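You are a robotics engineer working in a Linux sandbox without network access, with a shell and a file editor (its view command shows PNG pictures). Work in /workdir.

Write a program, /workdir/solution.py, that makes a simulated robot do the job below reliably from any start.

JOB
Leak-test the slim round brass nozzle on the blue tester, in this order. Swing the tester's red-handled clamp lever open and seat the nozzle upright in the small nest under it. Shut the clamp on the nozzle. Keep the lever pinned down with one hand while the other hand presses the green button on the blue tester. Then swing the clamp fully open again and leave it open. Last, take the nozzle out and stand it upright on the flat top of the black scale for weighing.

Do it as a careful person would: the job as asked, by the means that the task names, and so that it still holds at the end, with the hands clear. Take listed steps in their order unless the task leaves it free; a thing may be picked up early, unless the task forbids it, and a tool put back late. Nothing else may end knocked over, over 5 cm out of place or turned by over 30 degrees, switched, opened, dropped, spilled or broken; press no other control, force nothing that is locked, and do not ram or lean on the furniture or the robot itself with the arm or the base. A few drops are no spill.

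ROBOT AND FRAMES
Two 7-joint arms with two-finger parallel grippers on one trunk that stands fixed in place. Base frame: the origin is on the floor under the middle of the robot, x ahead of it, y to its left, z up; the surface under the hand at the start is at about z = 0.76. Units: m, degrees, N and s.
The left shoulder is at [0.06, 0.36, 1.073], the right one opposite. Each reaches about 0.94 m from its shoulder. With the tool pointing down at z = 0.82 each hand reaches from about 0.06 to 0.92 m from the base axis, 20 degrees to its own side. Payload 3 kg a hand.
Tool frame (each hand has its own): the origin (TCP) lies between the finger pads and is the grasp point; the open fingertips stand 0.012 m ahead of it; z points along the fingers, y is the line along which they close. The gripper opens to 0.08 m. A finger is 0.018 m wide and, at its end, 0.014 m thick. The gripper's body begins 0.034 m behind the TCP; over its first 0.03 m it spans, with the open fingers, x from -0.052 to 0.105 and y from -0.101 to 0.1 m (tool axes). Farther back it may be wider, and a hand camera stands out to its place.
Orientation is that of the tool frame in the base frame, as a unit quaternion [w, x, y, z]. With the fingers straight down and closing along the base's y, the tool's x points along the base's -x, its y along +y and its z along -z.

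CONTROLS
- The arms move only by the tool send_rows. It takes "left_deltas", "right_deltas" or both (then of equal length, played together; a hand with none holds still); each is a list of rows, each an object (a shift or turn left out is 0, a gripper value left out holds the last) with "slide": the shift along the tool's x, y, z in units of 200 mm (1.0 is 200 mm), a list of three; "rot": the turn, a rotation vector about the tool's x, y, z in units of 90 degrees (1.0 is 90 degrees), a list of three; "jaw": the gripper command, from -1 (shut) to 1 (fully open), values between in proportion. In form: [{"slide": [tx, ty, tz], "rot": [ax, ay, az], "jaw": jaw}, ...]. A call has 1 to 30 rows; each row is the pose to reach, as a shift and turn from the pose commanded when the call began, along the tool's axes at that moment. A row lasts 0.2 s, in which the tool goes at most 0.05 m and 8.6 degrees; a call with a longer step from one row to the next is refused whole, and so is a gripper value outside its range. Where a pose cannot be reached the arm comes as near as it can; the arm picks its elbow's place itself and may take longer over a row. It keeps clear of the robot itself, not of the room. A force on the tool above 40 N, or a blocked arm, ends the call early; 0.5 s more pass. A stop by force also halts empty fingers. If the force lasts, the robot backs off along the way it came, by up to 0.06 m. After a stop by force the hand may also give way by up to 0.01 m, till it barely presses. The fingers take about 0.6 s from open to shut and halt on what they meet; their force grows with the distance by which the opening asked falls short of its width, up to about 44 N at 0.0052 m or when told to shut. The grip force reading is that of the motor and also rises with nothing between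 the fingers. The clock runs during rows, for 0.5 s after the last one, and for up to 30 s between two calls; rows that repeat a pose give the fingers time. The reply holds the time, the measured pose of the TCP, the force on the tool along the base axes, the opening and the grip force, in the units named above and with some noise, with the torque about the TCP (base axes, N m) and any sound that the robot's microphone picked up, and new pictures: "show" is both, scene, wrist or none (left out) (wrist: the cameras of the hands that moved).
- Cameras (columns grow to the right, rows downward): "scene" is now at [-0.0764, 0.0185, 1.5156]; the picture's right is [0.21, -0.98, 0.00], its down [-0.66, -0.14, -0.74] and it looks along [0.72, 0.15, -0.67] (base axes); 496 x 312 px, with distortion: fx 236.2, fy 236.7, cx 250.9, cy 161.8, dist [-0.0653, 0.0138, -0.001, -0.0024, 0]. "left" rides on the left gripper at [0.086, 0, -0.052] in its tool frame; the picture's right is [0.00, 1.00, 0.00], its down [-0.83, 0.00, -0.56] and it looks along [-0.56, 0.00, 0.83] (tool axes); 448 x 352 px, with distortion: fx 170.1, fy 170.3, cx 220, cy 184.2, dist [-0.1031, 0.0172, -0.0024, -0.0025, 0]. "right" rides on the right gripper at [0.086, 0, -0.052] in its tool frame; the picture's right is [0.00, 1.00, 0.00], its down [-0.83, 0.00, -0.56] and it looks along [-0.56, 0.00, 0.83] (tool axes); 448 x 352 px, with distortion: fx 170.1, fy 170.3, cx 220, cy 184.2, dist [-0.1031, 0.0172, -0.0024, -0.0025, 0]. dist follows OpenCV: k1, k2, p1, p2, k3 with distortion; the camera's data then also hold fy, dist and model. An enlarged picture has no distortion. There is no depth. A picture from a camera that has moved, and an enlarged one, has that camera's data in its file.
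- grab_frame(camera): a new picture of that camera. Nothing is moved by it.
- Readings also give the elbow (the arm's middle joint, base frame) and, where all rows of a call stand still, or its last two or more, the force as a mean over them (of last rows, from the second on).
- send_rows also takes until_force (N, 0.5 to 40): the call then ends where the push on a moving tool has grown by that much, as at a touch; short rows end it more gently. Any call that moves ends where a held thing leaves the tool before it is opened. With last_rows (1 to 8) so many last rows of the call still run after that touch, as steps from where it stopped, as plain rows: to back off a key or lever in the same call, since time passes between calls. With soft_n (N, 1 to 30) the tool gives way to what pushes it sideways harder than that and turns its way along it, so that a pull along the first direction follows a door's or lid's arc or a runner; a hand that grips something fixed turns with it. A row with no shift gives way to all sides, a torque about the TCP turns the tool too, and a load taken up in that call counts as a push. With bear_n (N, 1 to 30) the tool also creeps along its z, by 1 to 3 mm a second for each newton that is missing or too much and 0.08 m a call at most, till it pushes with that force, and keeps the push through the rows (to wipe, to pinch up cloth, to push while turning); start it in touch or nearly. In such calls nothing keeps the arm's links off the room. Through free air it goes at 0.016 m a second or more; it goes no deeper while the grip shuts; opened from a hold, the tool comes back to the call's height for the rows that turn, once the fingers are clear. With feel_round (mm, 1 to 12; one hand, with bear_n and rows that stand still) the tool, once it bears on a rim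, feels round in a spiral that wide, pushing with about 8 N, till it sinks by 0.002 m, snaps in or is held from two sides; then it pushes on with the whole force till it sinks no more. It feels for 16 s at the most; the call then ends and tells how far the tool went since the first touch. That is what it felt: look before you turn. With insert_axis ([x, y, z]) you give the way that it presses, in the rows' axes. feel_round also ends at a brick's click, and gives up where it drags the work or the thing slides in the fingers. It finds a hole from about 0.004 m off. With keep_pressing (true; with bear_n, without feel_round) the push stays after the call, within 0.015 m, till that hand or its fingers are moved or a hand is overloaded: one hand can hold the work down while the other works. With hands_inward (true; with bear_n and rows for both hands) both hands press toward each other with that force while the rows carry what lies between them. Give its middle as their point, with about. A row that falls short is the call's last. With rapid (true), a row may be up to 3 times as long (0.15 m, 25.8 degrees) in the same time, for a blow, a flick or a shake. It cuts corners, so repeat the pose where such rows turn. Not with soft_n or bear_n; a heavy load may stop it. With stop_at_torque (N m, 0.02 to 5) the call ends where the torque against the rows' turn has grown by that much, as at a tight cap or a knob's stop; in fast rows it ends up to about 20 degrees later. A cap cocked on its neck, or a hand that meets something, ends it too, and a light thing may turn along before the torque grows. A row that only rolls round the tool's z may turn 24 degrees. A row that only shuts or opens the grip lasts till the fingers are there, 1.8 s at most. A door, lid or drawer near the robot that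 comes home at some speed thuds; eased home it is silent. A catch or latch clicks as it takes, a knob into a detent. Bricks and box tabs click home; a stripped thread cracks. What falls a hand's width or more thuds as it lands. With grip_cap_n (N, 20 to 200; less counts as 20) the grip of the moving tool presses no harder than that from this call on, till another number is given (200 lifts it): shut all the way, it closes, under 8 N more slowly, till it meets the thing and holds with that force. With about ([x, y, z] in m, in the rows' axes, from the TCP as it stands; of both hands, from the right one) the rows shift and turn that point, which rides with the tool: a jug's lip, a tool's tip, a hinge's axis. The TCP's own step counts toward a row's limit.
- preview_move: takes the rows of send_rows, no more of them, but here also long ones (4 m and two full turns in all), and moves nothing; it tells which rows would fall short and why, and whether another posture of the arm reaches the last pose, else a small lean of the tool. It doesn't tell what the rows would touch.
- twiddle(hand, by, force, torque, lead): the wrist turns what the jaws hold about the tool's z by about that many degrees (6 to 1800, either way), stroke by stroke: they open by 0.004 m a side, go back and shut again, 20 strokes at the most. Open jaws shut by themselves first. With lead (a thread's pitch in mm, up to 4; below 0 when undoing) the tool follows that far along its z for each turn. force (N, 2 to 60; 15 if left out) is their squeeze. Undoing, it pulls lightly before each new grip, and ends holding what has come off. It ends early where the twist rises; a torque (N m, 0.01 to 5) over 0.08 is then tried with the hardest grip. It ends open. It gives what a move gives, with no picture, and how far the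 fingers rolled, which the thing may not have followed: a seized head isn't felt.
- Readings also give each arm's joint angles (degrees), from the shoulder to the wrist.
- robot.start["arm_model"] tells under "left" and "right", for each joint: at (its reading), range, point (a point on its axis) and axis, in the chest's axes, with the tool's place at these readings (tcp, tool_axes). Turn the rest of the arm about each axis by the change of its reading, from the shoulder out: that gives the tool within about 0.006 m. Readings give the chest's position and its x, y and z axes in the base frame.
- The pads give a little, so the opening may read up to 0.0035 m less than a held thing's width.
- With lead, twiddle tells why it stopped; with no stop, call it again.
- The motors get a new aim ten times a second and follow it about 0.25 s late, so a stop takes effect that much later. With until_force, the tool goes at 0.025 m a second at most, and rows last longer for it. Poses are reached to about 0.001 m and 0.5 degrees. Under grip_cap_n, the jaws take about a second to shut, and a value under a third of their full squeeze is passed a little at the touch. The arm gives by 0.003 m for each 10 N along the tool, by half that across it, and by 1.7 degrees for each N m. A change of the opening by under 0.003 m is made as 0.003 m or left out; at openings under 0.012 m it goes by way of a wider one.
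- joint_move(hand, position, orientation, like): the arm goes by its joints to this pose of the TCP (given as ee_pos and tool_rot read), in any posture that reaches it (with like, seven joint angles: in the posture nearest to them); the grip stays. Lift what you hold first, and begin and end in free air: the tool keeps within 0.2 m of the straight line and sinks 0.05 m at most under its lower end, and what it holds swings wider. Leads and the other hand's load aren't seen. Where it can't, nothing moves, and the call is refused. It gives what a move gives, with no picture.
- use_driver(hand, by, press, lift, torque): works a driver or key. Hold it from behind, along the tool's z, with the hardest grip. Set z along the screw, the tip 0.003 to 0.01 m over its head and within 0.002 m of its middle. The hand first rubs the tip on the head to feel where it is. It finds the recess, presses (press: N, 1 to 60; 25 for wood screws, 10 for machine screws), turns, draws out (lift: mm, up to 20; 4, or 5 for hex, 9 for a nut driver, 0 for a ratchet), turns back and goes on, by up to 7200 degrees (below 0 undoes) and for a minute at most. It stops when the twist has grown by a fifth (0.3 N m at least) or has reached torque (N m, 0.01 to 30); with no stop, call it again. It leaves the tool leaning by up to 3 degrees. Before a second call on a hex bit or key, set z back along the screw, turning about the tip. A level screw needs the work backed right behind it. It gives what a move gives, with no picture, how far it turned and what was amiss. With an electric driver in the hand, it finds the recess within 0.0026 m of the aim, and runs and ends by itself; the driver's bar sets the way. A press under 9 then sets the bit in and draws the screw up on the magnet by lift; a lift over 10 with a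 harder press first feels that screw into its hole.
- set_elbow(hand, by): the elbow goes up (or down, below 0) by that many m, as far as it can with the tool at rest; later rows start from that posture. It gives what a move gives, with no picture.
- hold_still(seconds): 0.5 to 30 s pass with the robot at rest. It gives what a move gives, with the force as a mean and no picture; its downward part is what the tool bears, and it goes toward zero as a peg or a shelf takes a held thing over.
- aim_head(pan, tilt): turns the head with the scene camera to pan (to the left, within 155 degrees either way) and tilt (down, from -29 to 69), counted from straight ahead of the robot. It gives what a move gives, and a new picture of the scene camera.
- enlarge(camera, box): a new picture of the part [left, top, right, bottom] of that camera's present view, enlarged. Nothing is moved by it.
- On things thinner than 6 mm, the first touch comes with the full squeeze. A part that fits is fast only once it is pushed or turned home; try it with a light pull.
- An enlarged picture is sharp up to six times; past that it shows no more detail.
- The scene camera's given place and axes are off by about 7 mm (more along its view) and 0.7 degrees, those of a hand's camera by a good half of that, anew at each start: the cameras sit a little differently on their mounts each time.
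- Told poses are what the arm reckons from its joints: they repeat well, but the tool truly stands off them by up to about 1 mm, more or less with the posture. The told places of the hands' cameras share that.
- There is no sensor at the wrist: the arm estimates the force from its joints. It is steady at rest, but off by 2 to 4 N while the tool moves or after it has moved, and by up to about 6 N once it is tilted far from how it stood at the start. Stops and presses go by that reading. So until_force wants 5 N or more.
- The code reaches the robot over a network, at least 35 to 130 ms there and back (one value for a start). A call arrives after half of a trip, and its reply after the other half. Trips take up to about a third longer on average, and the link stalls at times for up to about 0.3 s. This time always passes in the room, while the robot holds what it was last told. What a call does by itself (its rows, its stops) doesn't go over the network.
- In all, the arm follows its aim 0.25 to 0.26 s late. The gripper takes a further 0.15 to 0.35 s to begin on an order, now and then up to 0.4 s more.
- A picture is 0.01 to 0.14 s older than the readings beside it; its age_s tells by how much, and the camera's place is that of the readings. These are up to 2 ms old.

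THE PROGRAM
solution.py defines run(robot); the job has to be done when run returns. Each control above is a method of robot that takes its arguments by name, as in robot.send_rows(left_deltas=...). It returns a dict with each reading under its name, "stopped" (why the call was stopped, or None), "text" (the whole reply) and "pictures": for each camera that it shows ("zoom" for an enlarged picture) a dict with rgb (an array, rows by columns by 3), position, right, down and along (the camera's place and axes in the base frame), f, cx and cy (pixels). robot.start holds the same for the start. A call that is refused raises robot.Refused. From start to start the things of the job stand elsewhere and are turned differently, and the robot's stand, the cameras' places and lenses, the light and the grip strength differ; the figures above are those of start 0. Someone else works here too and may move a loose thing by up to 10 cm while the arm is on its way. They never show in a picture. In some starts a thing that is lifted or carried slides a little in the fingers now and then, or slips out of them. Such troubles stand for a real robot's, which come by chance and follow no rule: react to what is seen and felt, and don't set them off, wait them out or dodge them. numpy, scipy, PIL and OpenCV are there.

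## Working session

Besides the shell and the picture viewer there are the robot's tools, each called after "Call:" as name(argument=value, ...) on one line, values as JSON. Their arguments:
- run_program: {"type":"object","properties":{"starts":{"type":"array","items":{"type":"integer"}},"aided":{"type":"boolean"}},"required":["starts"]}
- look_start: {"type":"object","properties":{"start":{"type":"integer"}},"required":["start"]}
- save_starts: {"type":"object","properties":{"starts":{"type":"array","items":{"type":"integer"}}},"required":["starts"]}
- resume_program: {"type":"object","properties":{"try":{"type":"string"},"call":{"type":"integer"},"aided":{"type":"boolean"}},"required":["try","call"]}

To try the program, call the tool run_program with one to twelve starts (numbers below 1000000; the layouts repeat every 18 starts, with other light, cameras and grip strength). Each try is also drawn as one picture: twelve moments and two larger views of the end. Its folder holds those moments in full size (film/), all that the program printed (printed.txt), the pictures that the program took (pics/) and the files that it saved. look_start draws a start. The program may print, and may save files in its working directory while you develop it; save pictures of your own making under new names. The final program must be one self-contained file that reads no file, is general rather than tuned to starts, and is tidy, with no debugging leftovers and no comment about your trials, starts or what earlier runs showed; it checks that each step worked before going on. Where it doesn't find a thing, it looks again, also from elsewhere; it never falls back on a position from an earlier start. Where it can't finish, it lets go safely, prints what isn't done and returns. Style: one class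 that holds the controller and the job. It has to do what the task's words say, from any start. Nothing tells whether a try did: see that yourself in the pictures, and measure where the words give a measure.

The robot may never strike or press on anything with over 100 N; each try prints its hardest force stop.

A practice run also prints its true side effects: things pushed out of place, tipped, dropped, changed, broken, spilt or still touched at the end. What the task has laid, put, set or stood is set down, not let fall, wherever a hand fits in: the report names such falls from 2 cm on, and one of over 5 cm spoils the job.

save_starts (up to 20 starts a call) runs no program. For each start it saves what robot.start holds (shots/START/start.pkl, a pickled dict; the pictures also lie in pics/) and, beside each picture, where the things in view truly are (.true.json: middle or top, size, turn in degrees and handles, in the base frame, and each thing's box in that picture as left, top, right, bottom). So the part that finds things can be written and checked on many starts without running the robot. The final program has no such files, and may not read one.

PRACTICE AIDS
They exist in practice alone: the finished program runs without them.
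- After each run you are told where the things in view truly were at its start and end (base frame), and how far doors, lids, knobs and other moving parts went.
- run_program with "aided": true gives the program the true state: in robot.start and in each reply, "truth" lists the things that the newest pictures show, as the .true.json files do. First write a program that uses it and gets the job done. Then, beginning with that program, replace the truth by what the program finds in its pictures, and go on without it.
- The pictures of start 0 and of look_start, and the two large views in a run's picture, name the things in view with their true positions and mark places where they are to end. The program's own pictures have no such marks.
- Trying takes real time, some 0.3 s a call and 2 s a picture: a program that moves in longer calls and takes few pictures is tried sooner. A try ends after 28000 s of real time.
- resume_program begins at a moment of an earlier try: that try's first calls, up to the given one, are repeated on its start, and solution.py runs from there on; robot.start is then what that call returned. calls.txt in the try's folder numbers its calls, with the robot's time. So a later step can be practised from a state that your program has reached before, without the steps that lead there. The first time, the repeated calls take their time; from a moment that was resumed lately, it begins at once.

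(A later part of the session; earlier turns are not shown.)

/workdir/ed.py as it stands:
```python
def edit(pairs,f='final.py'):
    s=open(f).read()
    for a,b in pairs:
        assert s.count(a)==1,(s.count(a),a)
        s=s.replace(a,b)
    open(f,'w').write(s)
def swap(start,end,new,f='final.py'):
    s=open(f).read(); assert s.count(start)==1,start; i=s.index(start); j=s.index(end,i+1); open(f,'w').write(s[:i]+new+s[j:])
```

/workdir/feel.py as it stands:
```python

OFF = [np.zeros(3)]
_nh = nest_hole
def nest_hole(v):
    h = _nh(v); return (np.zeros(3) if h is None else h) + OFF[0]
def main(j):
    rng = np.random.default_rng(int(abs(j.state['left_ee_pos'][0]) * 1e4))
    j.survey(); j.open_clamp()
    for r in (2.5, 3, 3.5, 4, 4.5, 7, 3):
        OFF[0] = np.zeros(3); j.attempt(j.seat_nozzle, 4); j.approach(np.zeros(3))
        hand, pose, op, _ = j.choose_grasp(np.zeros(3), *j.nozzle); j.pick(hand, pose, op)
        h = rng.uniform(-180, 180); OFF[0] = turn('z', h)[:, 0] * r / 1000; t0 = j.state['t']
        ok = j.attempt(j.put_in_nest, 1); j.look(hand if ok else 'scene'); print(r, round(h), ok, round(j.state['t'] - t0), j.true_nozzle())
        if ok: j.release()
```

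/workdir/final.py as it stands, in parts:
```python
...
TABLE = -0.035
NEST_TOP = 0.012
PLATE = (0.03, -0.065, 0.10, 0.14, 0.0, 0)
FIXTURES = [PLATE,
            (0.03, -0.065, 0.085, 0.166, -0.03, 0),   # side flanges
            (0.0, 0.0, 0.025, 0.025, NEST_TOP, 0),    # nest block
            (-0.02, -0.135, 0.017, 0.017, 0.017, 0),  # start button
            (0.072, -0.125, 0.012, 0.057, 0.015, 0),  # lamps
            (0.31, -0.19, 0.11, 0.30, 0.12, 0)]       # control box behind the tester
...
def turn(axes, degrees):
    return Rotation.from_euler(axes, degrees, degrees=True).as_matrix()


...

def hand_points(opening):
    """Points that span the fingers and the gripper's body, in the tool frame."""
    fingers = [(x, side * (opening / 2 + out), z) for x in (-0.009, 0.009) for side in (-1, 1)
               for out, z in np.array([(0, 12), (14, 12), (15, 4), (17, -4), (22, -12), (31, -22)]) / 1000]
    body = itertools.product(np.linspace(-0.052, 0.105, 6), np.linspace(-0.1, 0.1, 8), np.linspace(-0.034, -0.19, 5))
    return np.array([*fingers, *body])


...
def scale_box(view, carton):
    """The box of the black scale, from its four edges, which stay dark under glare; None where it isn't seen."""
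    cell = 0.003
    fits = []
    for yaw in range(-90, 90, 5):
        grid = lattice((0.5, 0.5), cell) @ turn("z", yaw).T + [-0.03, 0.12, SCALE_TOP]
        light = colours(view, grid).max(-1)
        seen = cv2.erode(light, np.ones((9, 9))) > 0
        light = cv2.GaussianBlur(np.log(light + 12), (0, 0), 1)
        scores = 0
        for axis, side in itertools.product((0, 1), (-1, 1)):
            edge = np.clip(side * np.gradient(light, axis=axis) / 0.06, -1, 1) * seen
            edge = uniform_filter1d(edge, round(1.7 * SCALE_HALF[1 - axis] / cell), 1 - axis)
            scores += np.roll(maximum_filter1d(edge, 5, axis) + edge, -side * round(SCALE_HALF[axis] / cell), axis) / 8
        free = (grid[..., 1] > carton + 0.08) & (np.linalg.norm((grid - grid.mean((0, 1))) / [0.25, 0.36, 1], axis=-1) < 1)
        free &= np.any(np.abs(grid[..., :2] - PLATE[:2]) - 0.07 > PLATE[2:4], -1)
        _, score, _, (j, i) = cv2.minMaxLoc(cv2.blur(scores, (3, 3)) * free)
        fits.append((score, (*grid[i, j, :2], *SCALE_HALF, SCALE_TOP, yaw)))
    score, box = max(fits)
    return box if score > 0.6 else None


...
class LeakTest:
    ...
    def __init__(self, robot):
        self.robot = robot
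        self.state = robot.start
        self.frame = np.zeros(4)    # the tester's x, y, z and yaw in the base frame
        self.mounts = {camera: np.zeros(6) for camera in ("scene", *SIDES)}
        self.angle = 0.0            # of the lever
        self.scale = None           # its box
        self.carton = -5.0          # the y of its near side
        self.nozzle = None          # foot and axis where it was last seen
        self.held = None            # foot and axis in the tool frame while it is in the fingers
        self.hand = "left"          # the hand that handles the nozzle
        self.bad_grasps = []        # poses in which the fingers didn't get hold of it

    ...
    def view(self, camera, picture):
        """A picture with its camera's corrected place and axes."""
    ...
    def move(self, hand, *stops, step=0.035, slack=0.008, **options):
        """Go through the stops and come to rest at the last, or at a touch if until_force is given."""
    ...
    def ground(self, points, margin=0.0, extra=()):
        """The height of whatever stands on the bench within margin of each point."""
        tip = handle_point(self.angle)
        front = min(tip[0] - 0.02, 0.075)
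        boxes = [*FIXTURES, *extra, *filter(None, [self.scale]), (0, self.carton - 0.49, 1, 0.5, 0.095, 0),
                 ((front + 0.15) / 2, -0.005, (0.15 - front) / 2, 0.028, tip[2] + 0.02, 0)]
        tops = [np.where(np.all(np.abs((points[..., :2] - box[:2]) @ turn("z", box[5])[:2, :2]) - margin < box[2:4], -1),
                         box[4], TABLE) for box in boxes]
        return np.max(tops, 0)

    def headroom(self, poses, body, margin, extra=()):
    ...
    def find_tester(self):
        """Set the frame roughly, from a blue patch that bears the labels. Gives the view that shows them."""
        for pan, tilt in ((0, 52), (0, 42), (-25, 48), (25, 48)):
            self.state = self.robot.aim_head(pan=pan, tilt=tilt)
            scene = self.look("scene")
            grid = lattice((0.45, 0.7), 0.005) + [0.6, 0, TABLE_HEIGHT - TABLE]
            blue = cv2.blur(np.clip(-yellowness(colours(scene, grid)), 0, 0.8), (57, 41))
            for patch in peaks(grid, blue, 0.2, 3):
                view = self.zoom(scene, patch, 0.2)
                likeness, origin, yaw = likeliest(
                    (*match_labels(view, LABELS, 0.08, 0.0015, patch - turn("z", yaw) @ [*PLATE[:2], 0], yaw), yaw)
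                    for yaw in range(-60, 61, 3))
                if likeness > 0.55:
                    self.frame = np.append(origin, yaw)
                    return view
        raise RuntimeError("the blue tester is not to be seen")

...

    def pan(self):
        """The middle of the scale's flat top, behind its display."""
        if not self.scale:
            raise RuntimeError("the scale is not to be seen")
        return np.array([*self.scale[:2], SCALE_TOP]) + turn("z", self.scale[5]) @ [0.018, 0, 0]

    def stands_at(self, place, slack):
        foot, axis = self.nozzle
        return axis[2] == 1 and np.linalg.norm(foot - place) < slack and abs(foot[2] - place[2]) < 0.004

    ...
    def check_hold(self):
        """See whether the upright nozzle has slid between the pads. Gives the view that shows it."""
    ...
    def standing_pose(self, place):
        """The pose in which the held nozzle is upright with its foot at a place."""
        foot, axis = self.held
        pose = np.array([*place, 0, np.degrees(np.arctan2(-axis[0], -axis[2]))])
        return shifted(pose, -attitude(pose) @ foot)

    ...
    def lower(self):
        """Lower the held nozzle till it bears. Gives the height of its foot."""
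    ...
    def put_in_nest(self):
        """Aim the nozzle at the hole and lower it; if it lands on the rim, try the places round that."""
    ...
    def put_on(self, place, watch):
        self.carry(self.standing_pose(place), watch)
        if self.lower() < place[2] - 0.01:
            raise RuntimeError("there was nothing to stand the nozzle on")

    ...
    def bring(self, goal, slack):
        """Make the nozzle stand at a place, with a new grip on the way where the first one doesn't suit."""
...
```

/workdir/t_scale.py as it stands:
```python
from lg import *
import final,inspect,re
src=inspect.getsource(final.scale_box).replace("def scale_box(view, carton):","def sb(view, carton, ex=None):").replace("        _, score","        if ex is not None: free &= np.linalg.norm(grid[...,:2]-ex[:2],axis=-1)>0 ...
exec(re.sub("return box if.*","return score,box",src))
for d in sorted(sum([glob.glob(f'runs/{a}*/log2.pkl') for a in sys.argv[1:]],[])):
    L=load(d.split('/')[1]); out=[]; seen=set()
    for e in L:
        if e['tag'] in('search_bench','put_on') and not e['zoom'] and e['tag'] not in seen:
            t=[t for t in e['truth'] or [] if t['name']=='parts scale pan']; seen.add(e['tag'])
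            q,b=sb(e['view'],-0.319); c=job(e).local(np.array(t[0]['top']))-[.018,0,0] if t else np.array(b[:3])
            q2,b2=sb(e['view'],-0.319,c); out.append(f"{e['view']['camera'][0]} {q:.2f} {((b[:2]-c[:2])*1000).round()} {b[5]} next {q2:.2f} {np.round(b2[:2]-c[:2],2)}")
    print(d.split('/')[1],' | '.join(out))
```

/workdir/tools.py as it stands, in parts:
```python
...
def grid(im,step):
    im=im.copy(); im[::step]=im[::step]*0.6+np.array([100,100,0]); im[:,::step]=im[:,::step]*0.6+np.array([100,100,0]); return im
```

Call:
run_program(starts=[44,38,43], aided=true)

```text
start 44: the program ran to its end; ended at 154 s after 89 calls; force stops 0; side effects: none; picture: runs/020_start44/film.png
truly, at the start (base frame, m): leak tester clamp middle [0.632, 0.0, 0.868], turned to -0.0 degrees (shut 0.0, open 100.0); brass nozzle middle [0.447, -0.157, 0.785], turned -85.0 degrees; leak tester nest top [0.635, 0.0, 0.795], turned -90.0 degrees; leak test start button middle [0.615, -0.135, 0.808], slid to -0.0 (shut 0.0, open 0.005); parts scale pan top [0.554, 0.23, 0.778], turned -90.0 degrees; full carton left flap middle [0.472, -0.307, 0.844], turned to 258.0 degrees (shut 0.0, open 240.0); full carton back flap middle [0.646, -0.408, 0.84], turned to 260.0 degrees (shut 0.0, open 240.0); brass fitting middle [0.579, -0.34, 0.788], turned -71.0 degrees; brass fitting middle [0.614, -0.34, 0.788], turned -34.0 degrees; brass fitting middle [0.543, -0.34, 0.788], turned -48.0 degrees; brass fitting middle [0.507, -0.34, 0.788], turned -85.0 degrees; brass fitting middle [0.579, -0.374, 0.788], turned -38.0 degrees; brass fitting middle [0.614, -0.374, 0.788], turned -61.0 degrees; brass fitting middle [0.543, -0.374, 0.788], turned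 -75.0 degrees; brass fitting middle [0.472, -0.34, 0.788], turned -62.0 degrees; brass fitting middle [0.507, -0.374, 0.788], turned -52.0 degrees
truly, at the end (base frame, m): leak tester clamp middle [0.754, 0.0, 0.968], turned to 100.0 degrees (shut 0.0, open 100.0); brass nozzle middle [0.447, -0.157, 0.785], turned -85.0 degrees; leak tester nest top [0.635, 0.0, 0.795], turned -90.0 degrees; leak test start button middle [0.615, -0.135, 0.808], slid to -0.0 (shut 0.0, open 0.005); parts scale pan top [0.554, 0.23, 0.778], turned -90.0 degrees; full carton left flap middle [0.472, -0.307, 0.844], turned to 258.0 degrees (shut 0.0, open 240.0); full carton right flap middle [0.472, -0.509, 0.844], turned to 258.0 degrees (shut 0.0, open 240.0); full carton middle [0.472, -0.408, 0.822], turned -90.0 degrees; full carton back flap middle [0.646, -0.408, 0.84], turned to 260.0 degrees (shut 0.0, open 240.0); cardboard divider middle [0.472, -0.408, 0.792], turned -90.0 degrees; full carton front flap middle [0.298, -0.408, 0.84], turned to 260.0 degrees (shut 0.0, open 240.0); brass fitting middle [0.472, -0.374, 0.788], turned -89.0 degrees; brass fitting middle [0.472, -0.408, 0.788], turned -56.0 degrees; brass fitting middle [0.507, -0.374, 0.788], turned -52.0 degrees; brass fitting middle [0.507, -0.408, 0.788], turned -79.0 degrees; brass fitting middle [0.436, -0.374, 0.788], turned -66.0 degrees
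truly, parts that move: leak tester clamp turns from 0 (shut) to 100 (open) degrees: -0 at the start, -0 to 100 on the way, 100 at the end; leak test start button slides from 0 (shut) to 5 (open) mm: -0 at the start, -0 to -0 on the way, -0 at the end; full carton left flap turns from 0 (shut) to 240 (open) degrees: 258 at the start, 258 to 258 on the way, 258 at the end; full carton back flap turns from 0 (shut) to 240 (open) degrees: 260 at the start, 260 to 260 on the way, 260 at the end; full carton right flap turns from 0 (shut) to 240 (open) degrees: 258 at the start, 258 to 258 on the way, 258 at the end; full carton front flap turns from 0 (shut) to 240 (open) degrees: 260 at the start, 260 to 260 on the way, 260 at the end; left drawer selector turns from -50 (shut) to 50 (open) degrees: 0 at the start, 0 to 0 on the way, 0 at the end; right drawer selector turns from -50 (shut) to 50 (open) degrees: 0 at the start, 0 to 0 on the way, 0 at the end
scene (-0.108 0.225 0.11 0.085 -0.017 0) ([-0.188, -0.157, -0.035] [0.0, 0.0, 1.0])
scene (-0.108 0.225 0.11 0.085 -0.017 0) True ([-0.188, -0.157, -0.035] [0.0, 0.0, 1.0])
left (-0.102 0.234 0.11 0.085 -0.017 0) True ([-0.186, -0.1563, -0.035] [0.0, 0.0, 1.0])
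left None True ([-0.1864, -0.1571, -0.035] [0.0, 0.0, 1.0])
right (-0.099 0.219 0.11 0.085 -0.017 0) True ([-0.1882, -0.1562, -0.035] [0.0, 0.0, 1.0])
right (-0.099 0.219 0.11 0.085 -0.017 0) True ([-0.1891, -0.1558, -0.035] [0.0, 0.0, 1.0])
t 153.6 calls 89

start 38: the program ran to its end; ended at 163 s after 96 calls; force stops 0; side effects: none; picture: runs/020_start38/film.png
truly, at the start (base frame, m): leak tester clamp middle [0.632, 0.0, 0.868], turned to -0.0 degrees (shut 0.0, open 100.0); brass nozzle middle [0.318, 0.016, 0.785], turned -69.0 degrees; leak tester nest top [0.635, 0.0, 0.795], turned -90.0 degrees; leak test start button middle [0.615, -0.135, 0.808], slid to -0.0 (shut 0.0, open 0.005); parts scale pan top [0.748, 0.23, 0.778], turned -90.0 degrees; full carton back flap middle [0.646, -0.408, 0.84], turned to 260.0 degrees (shut 0.0, open 240.0); full carton left flap middle [0.472, -0.307, 0.844], turned to 258.0 degrees (shut 0.0, open 240.0); right drawer selector middle [0.89, -0.165, 0.853], turned to 0.0 degrees (shut -50.0, open 50.0); left shuttle selector middle [0.89, -0.29, 0.853], turned to 50.0 degrees (shut -50.0, open 50.0); parts scale tare button middle [0.644, 0.175, 0.779], slid to -0.0 (shut 0.0, open 0.002); brass fitting middle [0.614, -0.374, 0.788], turned -61.0 degrees; parts scale middle [0.73, 0.23, 0.769], turned -90.0 degrees; brass fitting middle [0.579, -0.374, 0.788], turned -38.0 degrees; left drawer selector middle [0.89, -0.04, 0.853], turned to 0.0 degrees (shut -50.0, open 50.0); brass fitting middle [0.543, -0.374, 0.788], turned -75.0 degrees; index table button middle [0.892, 0.06, 0.848], slid to -0.0 (shut 0.0, open 0.005)
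truly, at the end (base frame, m): leak tester clamp middle [0.754, 0.0, 0.968], turned to 100.0 degrees (shut 0.0, open 100.0); brass nozzle middle [0.318, 0.016, 0.785], turned -69.0 degrees; leak tester nest top [0.635, 0.0, 0.795], turned -90.0 degrees; leak test start button middle [0.615, -0.135, 0.808], slid to -0.0 (shut 0.0, open 0.005); parts scale pan top [0.748, 0.23, 0.778], turned -90.0 degrees; full carton left flap middle [0.472, -0.307, 0.844], turned to 258.0 degrees (shut 0.0, open 240.0); full carton right flap middle [0.472, -0.509, 0.844], turned to 258.0 degrees (shut 0.0, open 240.0); full carton middle [0.472, -0.408, 0.822], turned -90.0 degrees; full carton back flap middle [0.646, -0.408, 0.84], turned to 260.0 degrees (shut 0.0, open 240.0); cardboard divider middle [0.472, -0.408, 0.792], turned -90.0 degrees; full carton front flap middle [0.298, -0.408, 0.84], turned to 260.0 degrees (shut 0.0, open 240.0); brass fitting middle [0.472, -0.374, 0.788], turned -89.0 degrees; brass fitting middle [0.472, -0.408, 0.788], turned -56.0 degrees; brass fitting middle [0.507, -0.374, 0.788], turned -52.0 degrees; brass fitting middle [0.507, -0.408, 0.788], turned -79.0 degrees; brass fitting middle [0.436, -0.374, 0.788], turned -66.0 degrees
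truly, parts that move: leak tester clamp turns from 0 (shut) to 100 (open) degrees: -0 at the start, -0 to 100 on the way, 100 at the end; leak test start button slides from 0 (shut) to 5 (open) mm: -0 at the start, -0 to -0 on the way, -0 at the end; full carton back flap turns from 0 (shut) to 240 (open) degrees: 260 at the start, 260 to 260 on the way, 260 at the end; full carton left flap turns from 0 (shut) to 240 (open) degrees: 258 at the start, 258 to 258 on the way, 258 at the end; right drawer selector turns from -50 (shut) to 50 (open) degrees: 0 at the start, 0 to 0 on the way, 0 at the end; left shuttle selector turns from -50 (shut) to 50 (open) degrees: 50 at the start, 50 to 50 on the way, 50 at the end; parts scale tare button slides from 0 (shut) to 2 (open) mm: -0 at the start, -0 to -0 on the way, -0 at the end; left drawer selector turns from -50 (shut) to 50 (open) degrees: 0 at the start, 0 to 0 on the way, 0 at the end
scene (0.09077 0.2269 0.11 0.085 -0.017 -5) ([-0.3161, 0.0163, -0.035] [0.0, 0.0, 1.0])
scene (0.09077 0.2269 0.11 0.085 -0.017 -5) True ([-0.3161, 0.0164, -0.035] [0.0, 0.0, 1.0])
left (0.093 0.231 0.11 0.085 -0.017 0) False None
left (0.087 0.228 0.11 0.085 -0.017 0) True ([-0.3168, 0.016, -0.035] [0.0, 0.0, 1.0])
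right (0.096 0.219 0.11 0.085 -0.017 0) True ([-0.3173, 0.0174, -0.035] [0.0, 0.0, 1.0])
right (0.09 0.219 0.11 0.085 -0.017 0) False None
t 163.0 calls 96

start 43: the program ran to its end; ended at 161 s after 100 calls; force stops 0; side effects: none; picture: runs/020_start43/film.png
truly, at the start (base frame, m): leak tester clamp middle [0.582, 0.0, 0.868], turned to -0.0 degrees (shut 0.0, open 100.0); brass nozzle middle [0.277, -0.231, 0.785], turned 101.0 degrees; leak tester nest top [0.585, 0.0, 0.795], turned -90.0 degrees; leak test start button middle [0.565, -0.135, 0.808], slid to -0.0 (shut 0.0, open 0.005); parts scale pan top [0.605, 0.23, 0.778], turned -90.0 degrees; full carton back flap middle [0.596, -0.408, 0.84], turned to 260.0 degrees (shut 0.0, open 240.0); full carton left flap middle [0.422, -0.307, 0.844], turned to 258.0 degrees (shut 0.0, open 240.0); index table button middle [0.842, 0.06, 0.848], slid to -0.0 (shut 0.0, open 0.005); brass fitting middle [0.564, -0.34, 0.788], turned -34.0 degrees; brass fitting middle [0.529, -0.34, 0.788], turned -71.0 degrees; full carton right flap middle [0.422, -0.509, 0.844], turned to 258.0 degrees (shut 0.0, open 240.0); brass fitting middle [0.564, -0.374, 0.788], turned -61.0 degrees; brass fitting middle [0.529, -0.374, 0.788], turned -38.0 degrees; brass fitting middle [0.493, -0.34, 0.788], turned -48.0 degrees; brass fitting middle [0.493, -0.374, 0.788], turned -75.0 degrees; brass fitting middle [0.564, -0.408, 0.788], turned -88.0 degrees
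truly, at the end (base frame, m): leak tester clamp middle [0.704, 0.0, 0.968], turned to 100.0 degrees (shut 0.0, open 100.0); brass nozzle middle [0.277, -0.231, 0.785], turned 101.0 degrees; leak tester nest top [0.585, 0.0, 0.795], turned -90.0 degrees; leak test start button middle [0.565, -0.135, 0.808], slid to -0.0 (shut 0.0, open 0.005); parts scale pan top [0.605, 0.23, 0.778], turned -90.0 degrees; full carton left flap middle [0.422, -0.307, 0.844], turned to 258.0 degrees (shut 0.0, open 240.0); full carton back flap middle [0.596, -0.408, 0.84], turned to 260.0 degrees (shut 0.0, open 240.0); full carton right flap middle [0.422, -0.509, 0.844], turned to 258.0 degrees (shut 0.0, open 240.0); full carton middle [0.422, -0.408, 0.822], turned -90.0 degrees; cardboard divider middle [0.422, -0.408, 0.792], turned -90.0 degrees; brass fitting middle [0.493, -0.374, 0.788], turned -75.0 degrees; brass fitting middle [0.493, -0.408, 0.788], turned -42.0 degrees; brass fitting middle [0.457, -0.374, 0.788], turned -52.0 degrees; brass fitting middle [0.457, -0.408, 0.788], turned -79.0 degrees; brass fitting middle [0.493, -0.34, 0.788], turned -48.0 degrees; brass fitting middle [0.529, -0.374, 0.788], turned -38.0 degrees
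truly, parts that move: leak tester clamp turns from 0 (shut) to 100 (open) degrees: -0 at the start, -0 to 100 on the way, 100 at the end; leak test start button slides from 0 (shut) to 5 (open) mm: -0 at the start, -0 to -0 on the way, -0 at the end; full carton back flap turns from 0 (shut) to 240 (open) degrees: 260 at the start, 260 to 260 on the way, 260 at the end; full carton left flap turns from 0 (shut) to 240 (open) degrees: 258 at the start, 258 to 258 on the way, 258 at the end; index table button slides from 0 (shut) to 5 (open) mm: -0 at the start, -0 to -0 on the way, -0 at the end; full carton right flap turns from 0 (shut) to 240 (open) degrees: 258 at the start, 258 to 258 on the way, 258 at the end; left drawer selector turns from -50 (shut) to 50 (open) degrees: 0 at the start, 0 to 0 on the way, 0 at the end; right drawer selector turns from -50 (shut) to 50 (open) degrees: 0 at the start, 0 to 0 on the way, 0 at the end
scene (-0.006 0.231 0.11 0.085 -0.017 0) ([-0.3071, -0.2311, -0.035] [0.0, 0.0, 1.0])
scene (-0.006 0.228 0.11 0.085 -0.017 0) True ([-0.3069, -0.231, -0.035] [0.0, 0.0, 1.0])
left (-0.002394 0.229 0.11 0.085 -0.017 -5) False None
left (-0.006 0.228 0.11 0.085 -0.017 0) True ([-0.3092, -0.2347, -0.035] [0.0, 0.0, 1.0])
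right (0 0.219 0.11 0.085 -0.017 0) False None
right (0.003 0.219 0.11 0.085 -0.017 0) False None
t 161.2 calls 100
```

```bash
cd /workdir && awk 'length>120{print FILENAME":"FNR": "length": "$0}' final.py; python -m pyflakes final.py 2>&1 | head; grep -n "^def \|^    def " final.py | wc -l; for n in $(grep -o "def [a-z_]*" final.py | cut -c5-); do c=$(grep -cw $n final.py); [ $c -lt 2 ] && echo unused $n; done; for n in $(grep -o "^[A-Z_]* =" final.py | cut -d' ' -f1); do c=$(grep -cw $n final.py); [ $c -lt 2 ] && echo unused $n; done; sed -n '/def choose_grasp/,$p' final.py
```

```text
final.py:48: 124: NOZZLE = np.array([(0, 8.3), (13, 8.3), (13, 11), (21.5, 11), (25, 6.5), (40, 6.5), (40, 7.9), (45, 7.9), (50, 6.2)]) / 1000
final.py:250: 123:         free = (grid[..., 1] > carton + 0.08) & (np.linalg.norm((grid - grid.mean((0, 1))) / [0.25, 0.36, 1], axis=-1) < 1)
final.py:390: 128:         a, b, c = np.cross([1, 0, 0], [0, self.carton + 0.004, TABLE] - view["at"]) @ view["axes"] @ np.linalg.inv(view["lens"])
final.py:432: 121:         tops = [np.where(np.all(np.abs((points[..., :2] - box[:2]) @ turn("z", box[5])[:2, :2]) - margin < box[2:4], -1),
final.py:699: 121:             cost += 100 * max(rise - 0.006, 0) + 0.2 * (self.headroom(way_in, hand_points(opening), 0.025).min() < -rise)
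python3.13: No module named pyflakes
94
unused __init__
    def choose_grasp(self, goal, foot, axis):
        """The handiest grasp that is free and in reach: hand, pose, opening, and whether it is by the head."""
        grasps = []
        for cost, pose, opening, by_head in nozzle_grasps(foot, axis):
            way_in = spaced([backed(pose, 0.05), pose], 0.02)
            rise = max(0.002 - self.headroom(way_in, hand_points(opening), 0.003).min(), 0)
            if rise > 0.0125:
                continue
            cost += 100 * max(rise - 0.006, 0) + 0.2 * (self.headroom(way_in, hand_points(opening), 0.025).min() < -rise)
            for hand in SIDES:
                here, there = self.stretch(hand, pose), self.stretch(hand, goal)
                effort = abs(here - 0.55) + abs(there - 0.55) / 2 + 0.4 * (there > REACH) + 0.05 * (hand != self.hand)
                own = np.array([*pose[:3] + rise * UP, self.wrist_yaw(hand, pose[3]), pose[4]])
                failures = sum(np.all(np.abs(own - bad) < [0.012, 0.012, 0.012, 20, 12]) for bad in self.bad_grasps)
                grasps.append((cost + effort + failures, hand, own, opening, by_head))
        for _, hand, pose, opening, by_head in sorted(grasps, key=lambda grasp: grasp[0])[:30]:
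            if self.reaches(hand, pose):
                return hand, pose, opening, by_head
        raise RuntimeError("no hand can get at the nozzle")

    def reaches(self, hand, pose):
        """Whether a hand can come in to a pose. The other arm is parked if it is in the way."""
        for _ in range(2):
            rows = self.rows(hand, [*np.linspace(self.pose(hand), backed(pose, 0.09), 12)[1:], pose])
            verdict = self.robot.preview_move(**{hand + "_deltas": rows})["text"]
            if "other arm" not in verdict:
                break
            self.park()
        return "every row is in reach" in verdict

    def use(self, hand):
        if hand != self.hand:
            self.park()
        self.hand = hand

    def approach(self, goal):
        """Bring a hand close over the nozzle and see how it stands or lies, following it if it is moved."""
        for height in (0.09, *[0.045] * 6):
            before = self.nozzle[0] + 0.025 * self.nozzle[1]
            hand, pose, _, _ = self.choose_grasp(goal, before - (0.011 + 0.014 * self.nozzle[1][2]) * UP, UP)
            hover = backed(pose, height)
            self.use(hand)
            self.travel(hand, hover)
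            view = self.see_nozzle(hand)
            if not view:
                raise RuntimeError("the nozzle is no longer there")
            if height < 0.09 and np.linalg.norm(self.nozzle[0] + 0.025 * self.nozzle[1] - before) < 0.015:
                break
        if self.nozzle[1][2] < 1:
            asides = np.array([shifted(hover, attitude(hover) @ [0, y, -0.015]) for y in (-0.07, 0.07)])
            self.travel(hand, asides[np.argmax(self.headroom(asides, hand_points(0.05), 0.02))])
            views = [view, self.zoom(self.look(hand), before, 0.045)]
            self.nozzle = triangulate(views, *self.nozzle)

    def pick(self, hand, pose, opening):
        self.use(hand)
        self.grip(self.hand, opening)
        self.travel(self.hand, backed(pose, 0.045))
        self.move(self.hand, pose, step=0.005, until_force=8)
        if np.linalg.norm((self.pose(self.hand) - pose)[:3]) > 0.0045 or self.grip(self.hand, 0) < 0.008:
            self.bad_grasps.append(pose)
            raise RuntimeError("the fingers didn't get hold of the nozzle")
        foot, axis = self.nozzle
        if axis[2] == 1:
            view = self.zoom(self.look(self.hand), foot + 0.025 * axis, 0.04)
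            foot = fit_nozzle([view], loose_place(foot, axis), [0, 0])[1]
        axes = self.tool_axes(self.hand)
        self.held = (foot - self.pose(self.hand)[:3]) @ axes, axis @ axes

    def held_foot(self):
        return self.pose(self.hand)[:3] + self.tool_axes(self.hand) @ self.held[0]

    def held_points(self):
        return np.vstack(rings(NOZZLE, *self.held)[:, ::4])

    def check_hold(self):
        """See whether the upright nozzle has slid between the pads. Gives the view that shows it."""
        tcp, axes = self.pose(self.hand)[:3], self.tool_axes(self.hand)
        before, axis = self.held_foot(), axes @ self.held[1]
        view = self.zoom(self.look(self.hand), before + 0.012 * axis, 0.045)
        likeness, foot, _ = likeliest(
            fit_nozzle([view], lambda x: (before - x[0] * UP + x[1] * axes[:, 1], axis), [down, 0])
            for down in (0, 0.01))
        if likeness > 0.6:
            self.held = (foot - tcp) @ axes, self.held[1]
        if likeness <= 0.6 or np.linalg.norm(foot - before) > 0.0035:
            raise RuntimeError("the nozzle has slid in the fingers")
        return view

    def standing_pose(self, place):
        """The pose in which the held nozzle is upright with its foot at a place."""
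        foot, axis = self.held
        pose = np.array([*place, 0, np.degrees(np.arctan2(-axis[0], -axis[2]))])
        return shifted(pose, -attitude(pose) @ foot)

    def skimming(self, poses):
        """The same poses at the height that takes the held nozzle and the hand just over the bench."""
        body = np.vstack([hand_points(self.state[self.hand + "_opening"]), self.held_points()])
        return poses + np.outer(0.011 - self.headroom(poses, body, 0.012), [0, 0, 1, 0, 0])

    def carry(self, goal, watch=False):
        """Take the nozzle by the lowest way to just over a pose; watch adds a look at it at each step in the way."""
        here = self.pose(self.hand)
        width = self.state[self.hand + "_opening"]
        corners = [(x, y, 0) for x in (here[0], goal[0], -0.13) for y in (here[1], goal[1])]
        ways = [[here, goal]] + [[here, (*corner, *here[3:]), (*corner, *goal[3:]), goal] for corner in corners]
        routes = [self.skimming(spaced(np.multiply(way, [1, 1, 0, 1, 1]), 0.004)) for way in ways]
        route = min(routes, key=lambda poses: np.sum((poses[:, 2] - self.ground(poses)) ** 4))
        for leg in np.split(route, np.flatnonzero(np.diff(self.ground(route[:-1], 0.018), prepend=-1)) + 1):
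            touched = self.move(self.hand, *self.skimming(leg), step=0.008, until_force=12)
            if self.state[self.hand + "_opening"] < width - 0.003:
                raise RuntimeError("the nozzle has slipped in the fingers")
            if watch:
                self.check_hold()
            if touched:
                raise RuntimeError("the nozzle met something on its way")

    def lower(self):
        """Lower the held nozzle till it bears. Gives the height of its foot."""
        pose = self.pose(self.hand)
        for slack in (0.005, 0.018):
            self.move(self.hand, [*pose[:2], TABLE + 0.01, *pose[3:]], step=0.002, until_force=6)
            if self.headroom(self.pose(self.hand)[None], self.held_points(), 0) < slack:
                return self.held_foot()[2]
        raise RuntimeError("the hand met something before the nozzle was down")

    def put_in_nest(self):
        """Aim the nozzle at the hole and lower it; if it lands on the rim, try the places round that."""
        self.carry(self.standing_pose(np.zeros(3)), watch=True)
        hole = nest_hole(self.check_hold())
        over = (np.zeros(3) if hole is None else hole) + (NEST_TOP + 0.008) * UP
        around = turn("z", self.pose(self.hand)[3] + np.c_[[0, 180, 60, 240, 120, 300]]) @ [0.0028, 0, 0]
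        for place in (over, *over + around):
            for _ in range(3):
                self.move(self.hand, self.standing_pose(place), step=0.004)
                if np.linalg.norm((self.held_foot() - place)[:2]) < 0.0008:
                    break
            self.check_hold()
            if self.lower() < NEST_TOP / 2:
                return
            self.move(self.hand, self.standing_pose(place), step=0.004)
        raise RuntimeError("the nozzle didn't go into the nest")

    def put_on(self, place, watch):
        self.carry(self.standing_pose(place), watch)
        if self.lower() < place[2] - 0.01:
            raise RuntimeError("there was nothing to stand the nozzle on")

    def put_aside(self):
        """Put the nozzle, if it is held, on the nearest level patch of the bench that has room for the hand."""
        if not self.held or self.state[self.hand + "_opening"] < 0.008:
            return
        pose = self.pose(self.hand)
        poses = np.array([shifted(pose, shift) for shift in np.vstack(lattice((0.14, 0.14), 0.005))])
        heights = self.ground(poses[:, None, :3] + np.vstack(lattice((0.02, 0.02), 0.02)))
        level = (np.ptp(heights, axis=1) == 0) & (heights[:, 0] < NEST_TOP)
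        room = self.headroom(poses, hand_points(0.045), 0.012) - self.headroom(poses, self.held_points(), 0)
        self.carry(poses[np.argmin(np.linalg.norm(poses - pose, axis=1) + ~level - 20 * np.minimum(room, 0.004))])
        self.lower()
        self.release()

    def release(self):
        pose = self.pose(self.hand)
        self.nozzle, self.held = (self.held_foot(), attitude(pose) @ self.held[1]), None
        self.grip(self.hand, min(self.state[self.hand + "_opening"] + 0.025, 0.08))
        self.move(self.hand, backed(pose, 0.045), step=0.012, slack=0.02)

    def bring(self, goal, slack):
        """Make the nozzle stand at a place, with a new grip on the way where the first one doesn't suit."""
        for _ in range(6):
            self.approach(goal)
            if self.stands_at(goal, slack):
                return
            upright = self.nozzle[1][2] == 1
            hand, pose, opening, by_head = self.choose_grasp(goal, *self.nozzle)
            self.pick(hand, pose, opening)
            if not by_head or upright and pose[4]:
                yaw = 0 if upright else self.wrist_yaw(hand, pose[3] - heading_of(self.nozzle[1]), 130)
                self.carry(np.array([*OPEN_SPOT, yaw, pose[4] * upright]))
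                self.lower()
            elif not upright or self.stretch(hand, goal) > REACH:
                self.put_on(STAND_SPOT, watch=upright)
            elif goal.any():
                self.put_on(goal, watch=True)
            else:
                self.put_in_nest()
            self.release()
        raise RuntimeError("the nozzle doesn't stand where it should")

    def seat_nozzle(self):
        self.search_bench()
        self.bring(np.zeros(3), 0.004)
        self.park()

    def weigh_nozzle(self):
        self.search_bench()
        self.bring(self.pan(), 0.03)
        self.search_bench()
        if not self.stands_at(self.pan(), 0.045):
            raise RuntimeError("the nozzle doesn't stand on the scale")

    # ------------------------------------------------------------ the job

    def let_go(self):
        """Open the hands and take them clear."""
        if self.held:
            self.release()
        for hand in ("right", "left"):
            if self.pose(hand)[2] < 0.3:
                self.grip(hand, max(self.state[hand + "_opening"], 0.04))
                self.move(hand, backed(self.pose(hand), 0.06), step=0.015, slack=0.05)
        self.park()

    def works(self, action):
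        try:
            action()
        except (RuntimeError, self.robot.Refused) as mishap:
            print(f"Mishap: {mishap}")
            return False
        return True

    def attempt(self, step, tries):
        """Run a step, starting it afresh with empty hands after a mishap. Tells whether it worked."""
        for _ in range(tries):
            if self.works(step):
                return True
            for recovery in (self.put_aside, self.let_go):
                any(self.works(recovery) for _ in range(3))
        return False

    def run(self):
        steps = [("find the tester", self.survey, 1), ("open the clamp", self.open_clamp, 3),
                 ("seat the nozzle", self.seat_nozzle, 8), ("shut the clamp", self.shut_clamp, 3),
                 ("start the test with the lever pinned", self.run_test, 2), ("reopen the clamp", self.open_clamp, 3),
                 ("stand the nozzle on the scale", self.weigh_nozzle, 8)]
        for index, (_, step, tries) in enumerate(steps):
            if not self.attempt(step, tries):
                print("Not done:", ", ".join(name for name, _, _ in steps[index:]))
                return
        print("Done: the nozzle is tested and stands on the scale, and the clamp is open.")


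def run(robot):
    LeakTest(robot).run()
```

```bash
cd /workdir && python - <<'E'
from ed import *
edit([
('''NOZZLE = np.array([(0, 8.3), (13, 8.3), (13, 11), (21.5, 11), (25, 6.5), (40, 6.5), (40, 7.9), (45, 7.9), (50, 6.2)]) / 1000
GRIP_HEIGHT = 0.04
SCALE_HALF = (0.11, 0.085)
SCALE_TOP = -0.017
''','''NOZZLE = np.array([(0, 8.3), (13, 8.3), (13, 11), (21.5, 11), (25, 6.5),
                   (40, 6.5), (40, 7.9), (45, 7.9), (50, 6.2)]) / 1000
GRIP_HEIGHT = 0.04

# The scale. Places on it are counted from its middle.
SCALE_HALF = (0.11, 0.085)
SCALE_TOP = -0.017
PAN = (0.018, 0, 0)
TARE_BUTTON = (-0.086, -0.055, 0)
'''),
('''        free = (grid[..., 1] > carton + 0.08) & (np.linalg.norm((grid - grid.mean((0, 1))) / [0.25, 0.36, 1], axis=-1) < 1)
        free &= np.any(np.abs(grid[..., :2] - PLATE[:2]) - 0.07 > PLATE[2:4], -1)
        _, score, _, (j, i) = cv2.minMaxLoc(cv2.blur(scores, (3, 3)) * free)
''','''        near = np.linalg.norm((grid - grid.mean((0, 1))) / [0.27, 0.36, 1], axis=-1) < 1
        free = (grid[..., 1] > carton + 0.08) & np.any(np.abs(grid[..., :2] - PLATE[:2]) - 0.07 > PLATE[2:4], -1)
        _, score, _, (j, i) = cv2.minMaxLoc(cv2.blur(scores, (3, 3)) * (near & free))
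'''),
('''        a, b, c = np.cross([1, 0, 0], [0, self.carton + 0.004, TABLE] - view["at"]) @ view["axes"] @ np.linalg.inv(view["lens"])
''','''        normal = np.cross([1, 0, 0], [0, self.carton + 0.004, TABLE] - view["at"])
        a, b, c = normal @ view["axes"] @ np.linalg.inv(view["lens"])
'''),
('''        boxes = [*FIXTURES, *extra, *filter(None, [self.scale]), (0, self.carton - 0.49, 1, 0.5, 0.095, 0),
                 ((front + 0.15) / 2, -0.005, (0.15 - front) / 2, 0.028, tip[2] + 0.02, 0)]
        tops = [np.where(np.all(np.abs((points[..., :2] - box[:2]) @ turn("z", box[5])[:2, :2]) - margin < box[2:4], -1),
                         box[4], TABLE) for box in boxes]
        return np.max(tops, 0)
''','''        clamp = ((front + 0.15) / 2, -0.005, (0.15 - front) / 2, 0.028, tip[2] + 0.02, 0)
        carton = (0, self.carton - 0.49, 1, 0.5, 0.095, 0)
        boxes = [*FIXTURES, clamp, carton, *extra]
        if self.scale:
            boxes += [self.scale, (*self.on_scale(TARE_BUTTON)[:2], 0.018, 0.018, SCALE_TOP + 0.003, 0)]
        return np.max([np.where(covers(box, points, margin), box[4], TABLE) for box in boxes], 0)
'''),
('''def hand_points(opening):''','''def covers(box, points, margin):
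    """Whether points lie over a box, or within margin of it."""
    return np.all(np.abs((points[..., :2] - box[:2]) @ turn("z", box[5])[:2, :2]) - margin < box[2:4], -1)


def hand_points(opening):'''),
('''np.any(np.abs(grid[..., :2] - PLATE[:2]) - 0.07 > PLATE[2:4], -1)''','''~covers(PLATE, grid, 0.07)'''),
('''    def pan(self):
        """The middle of the scale's flat top, behind its display."""
''','''    def on_scale(self, place):
'''),
('''@ [0.018, 0, 0]''','''@ place'''),
('''        self.bring(self.pan(), 0.03)''','''        self.bring(self.on_scale(PAN), 0.03)'''),
('''self.stands_at(self.pan(), 0.045)''','''self.stands_at(self.on_scale(PAN), 0.045)'''),
('''            self.check_hold()
            if self.lower() < NEST_TOP / 2:
                return
            self.move(self.hand, self.standing_pose(place), step=0.004)
''','''            if self.lower() < NEST_TOP / 2:
                return
            self.move(self.hand, self.standing_pose(place), step=0.004)
            self.check_hold()
'''),
('''        for pan, tilt in ((0, 52)''','''        self.frame = np.zeros(4)
        for pan, tilt in ((0, 52)'''),
('''self.survey, 1)''','''self.survey, 2)'''),
('''except (RuntimeError, self.robot.Refused) as mishap''','''except (RuntimeError, ValueError, cv2.error, self.robot.Refused) as mishap'''),
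('''NEST_TOP = 0.012
''','''NEST = np.zeros(3)
NEST_TOP = 0.012
'''),
('''self.standing_pose(np.zeros(3))''','''self.standing_pose(NEST)'''),
('''(np.zeros(3) if hole is None else hole)''','''(NEST if hole is None else hole)'''),
('''self.bring(np.zeros(3), 0.004)''','''self.bring(NEST, 0.004)'''),
('''            elif goal.any():
                self.put_on(goal, watch=True)
            else:
                self.put_in_nest()
''','''            elif goal is NEST:
                self.put_in_nest()
            else:
                self.put_on(goal, watch=True)
'''),
])
E
sed -i 's/j.pan()/j.on_scale(PAN)/' topple.py; sed -i 's/j.bring(np.zeros(3)/j.bring(NEST/' feel.py
awk 'length>120{print FILENAME":"FNR": "length": "$0}' final.py; cp final.py solution.py; cp final.py final_v2.py; python -c "import solution"; OMP_NUM_THREADS=1 python t_scale.py 016_start38 016_start40 016_start44
```

```text
final.py:712: 121:             cost += 100 * max(rise - 0.006, 0) + 0.2 * (self.headroom(way_in, hand_points(opening), 0.025).min() < -rise)
016_start38 s 0.84 [-5. -3.] -5 next 0.63 [-0.01 -0.05]
016_start40 s 0.87 [-6.  4.] 0 next 0.45 [-0.02 -0.08]
016_start44 s 0.73 [-5. -5.] 0 next 0.45 [-0.04 -0.42]
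```

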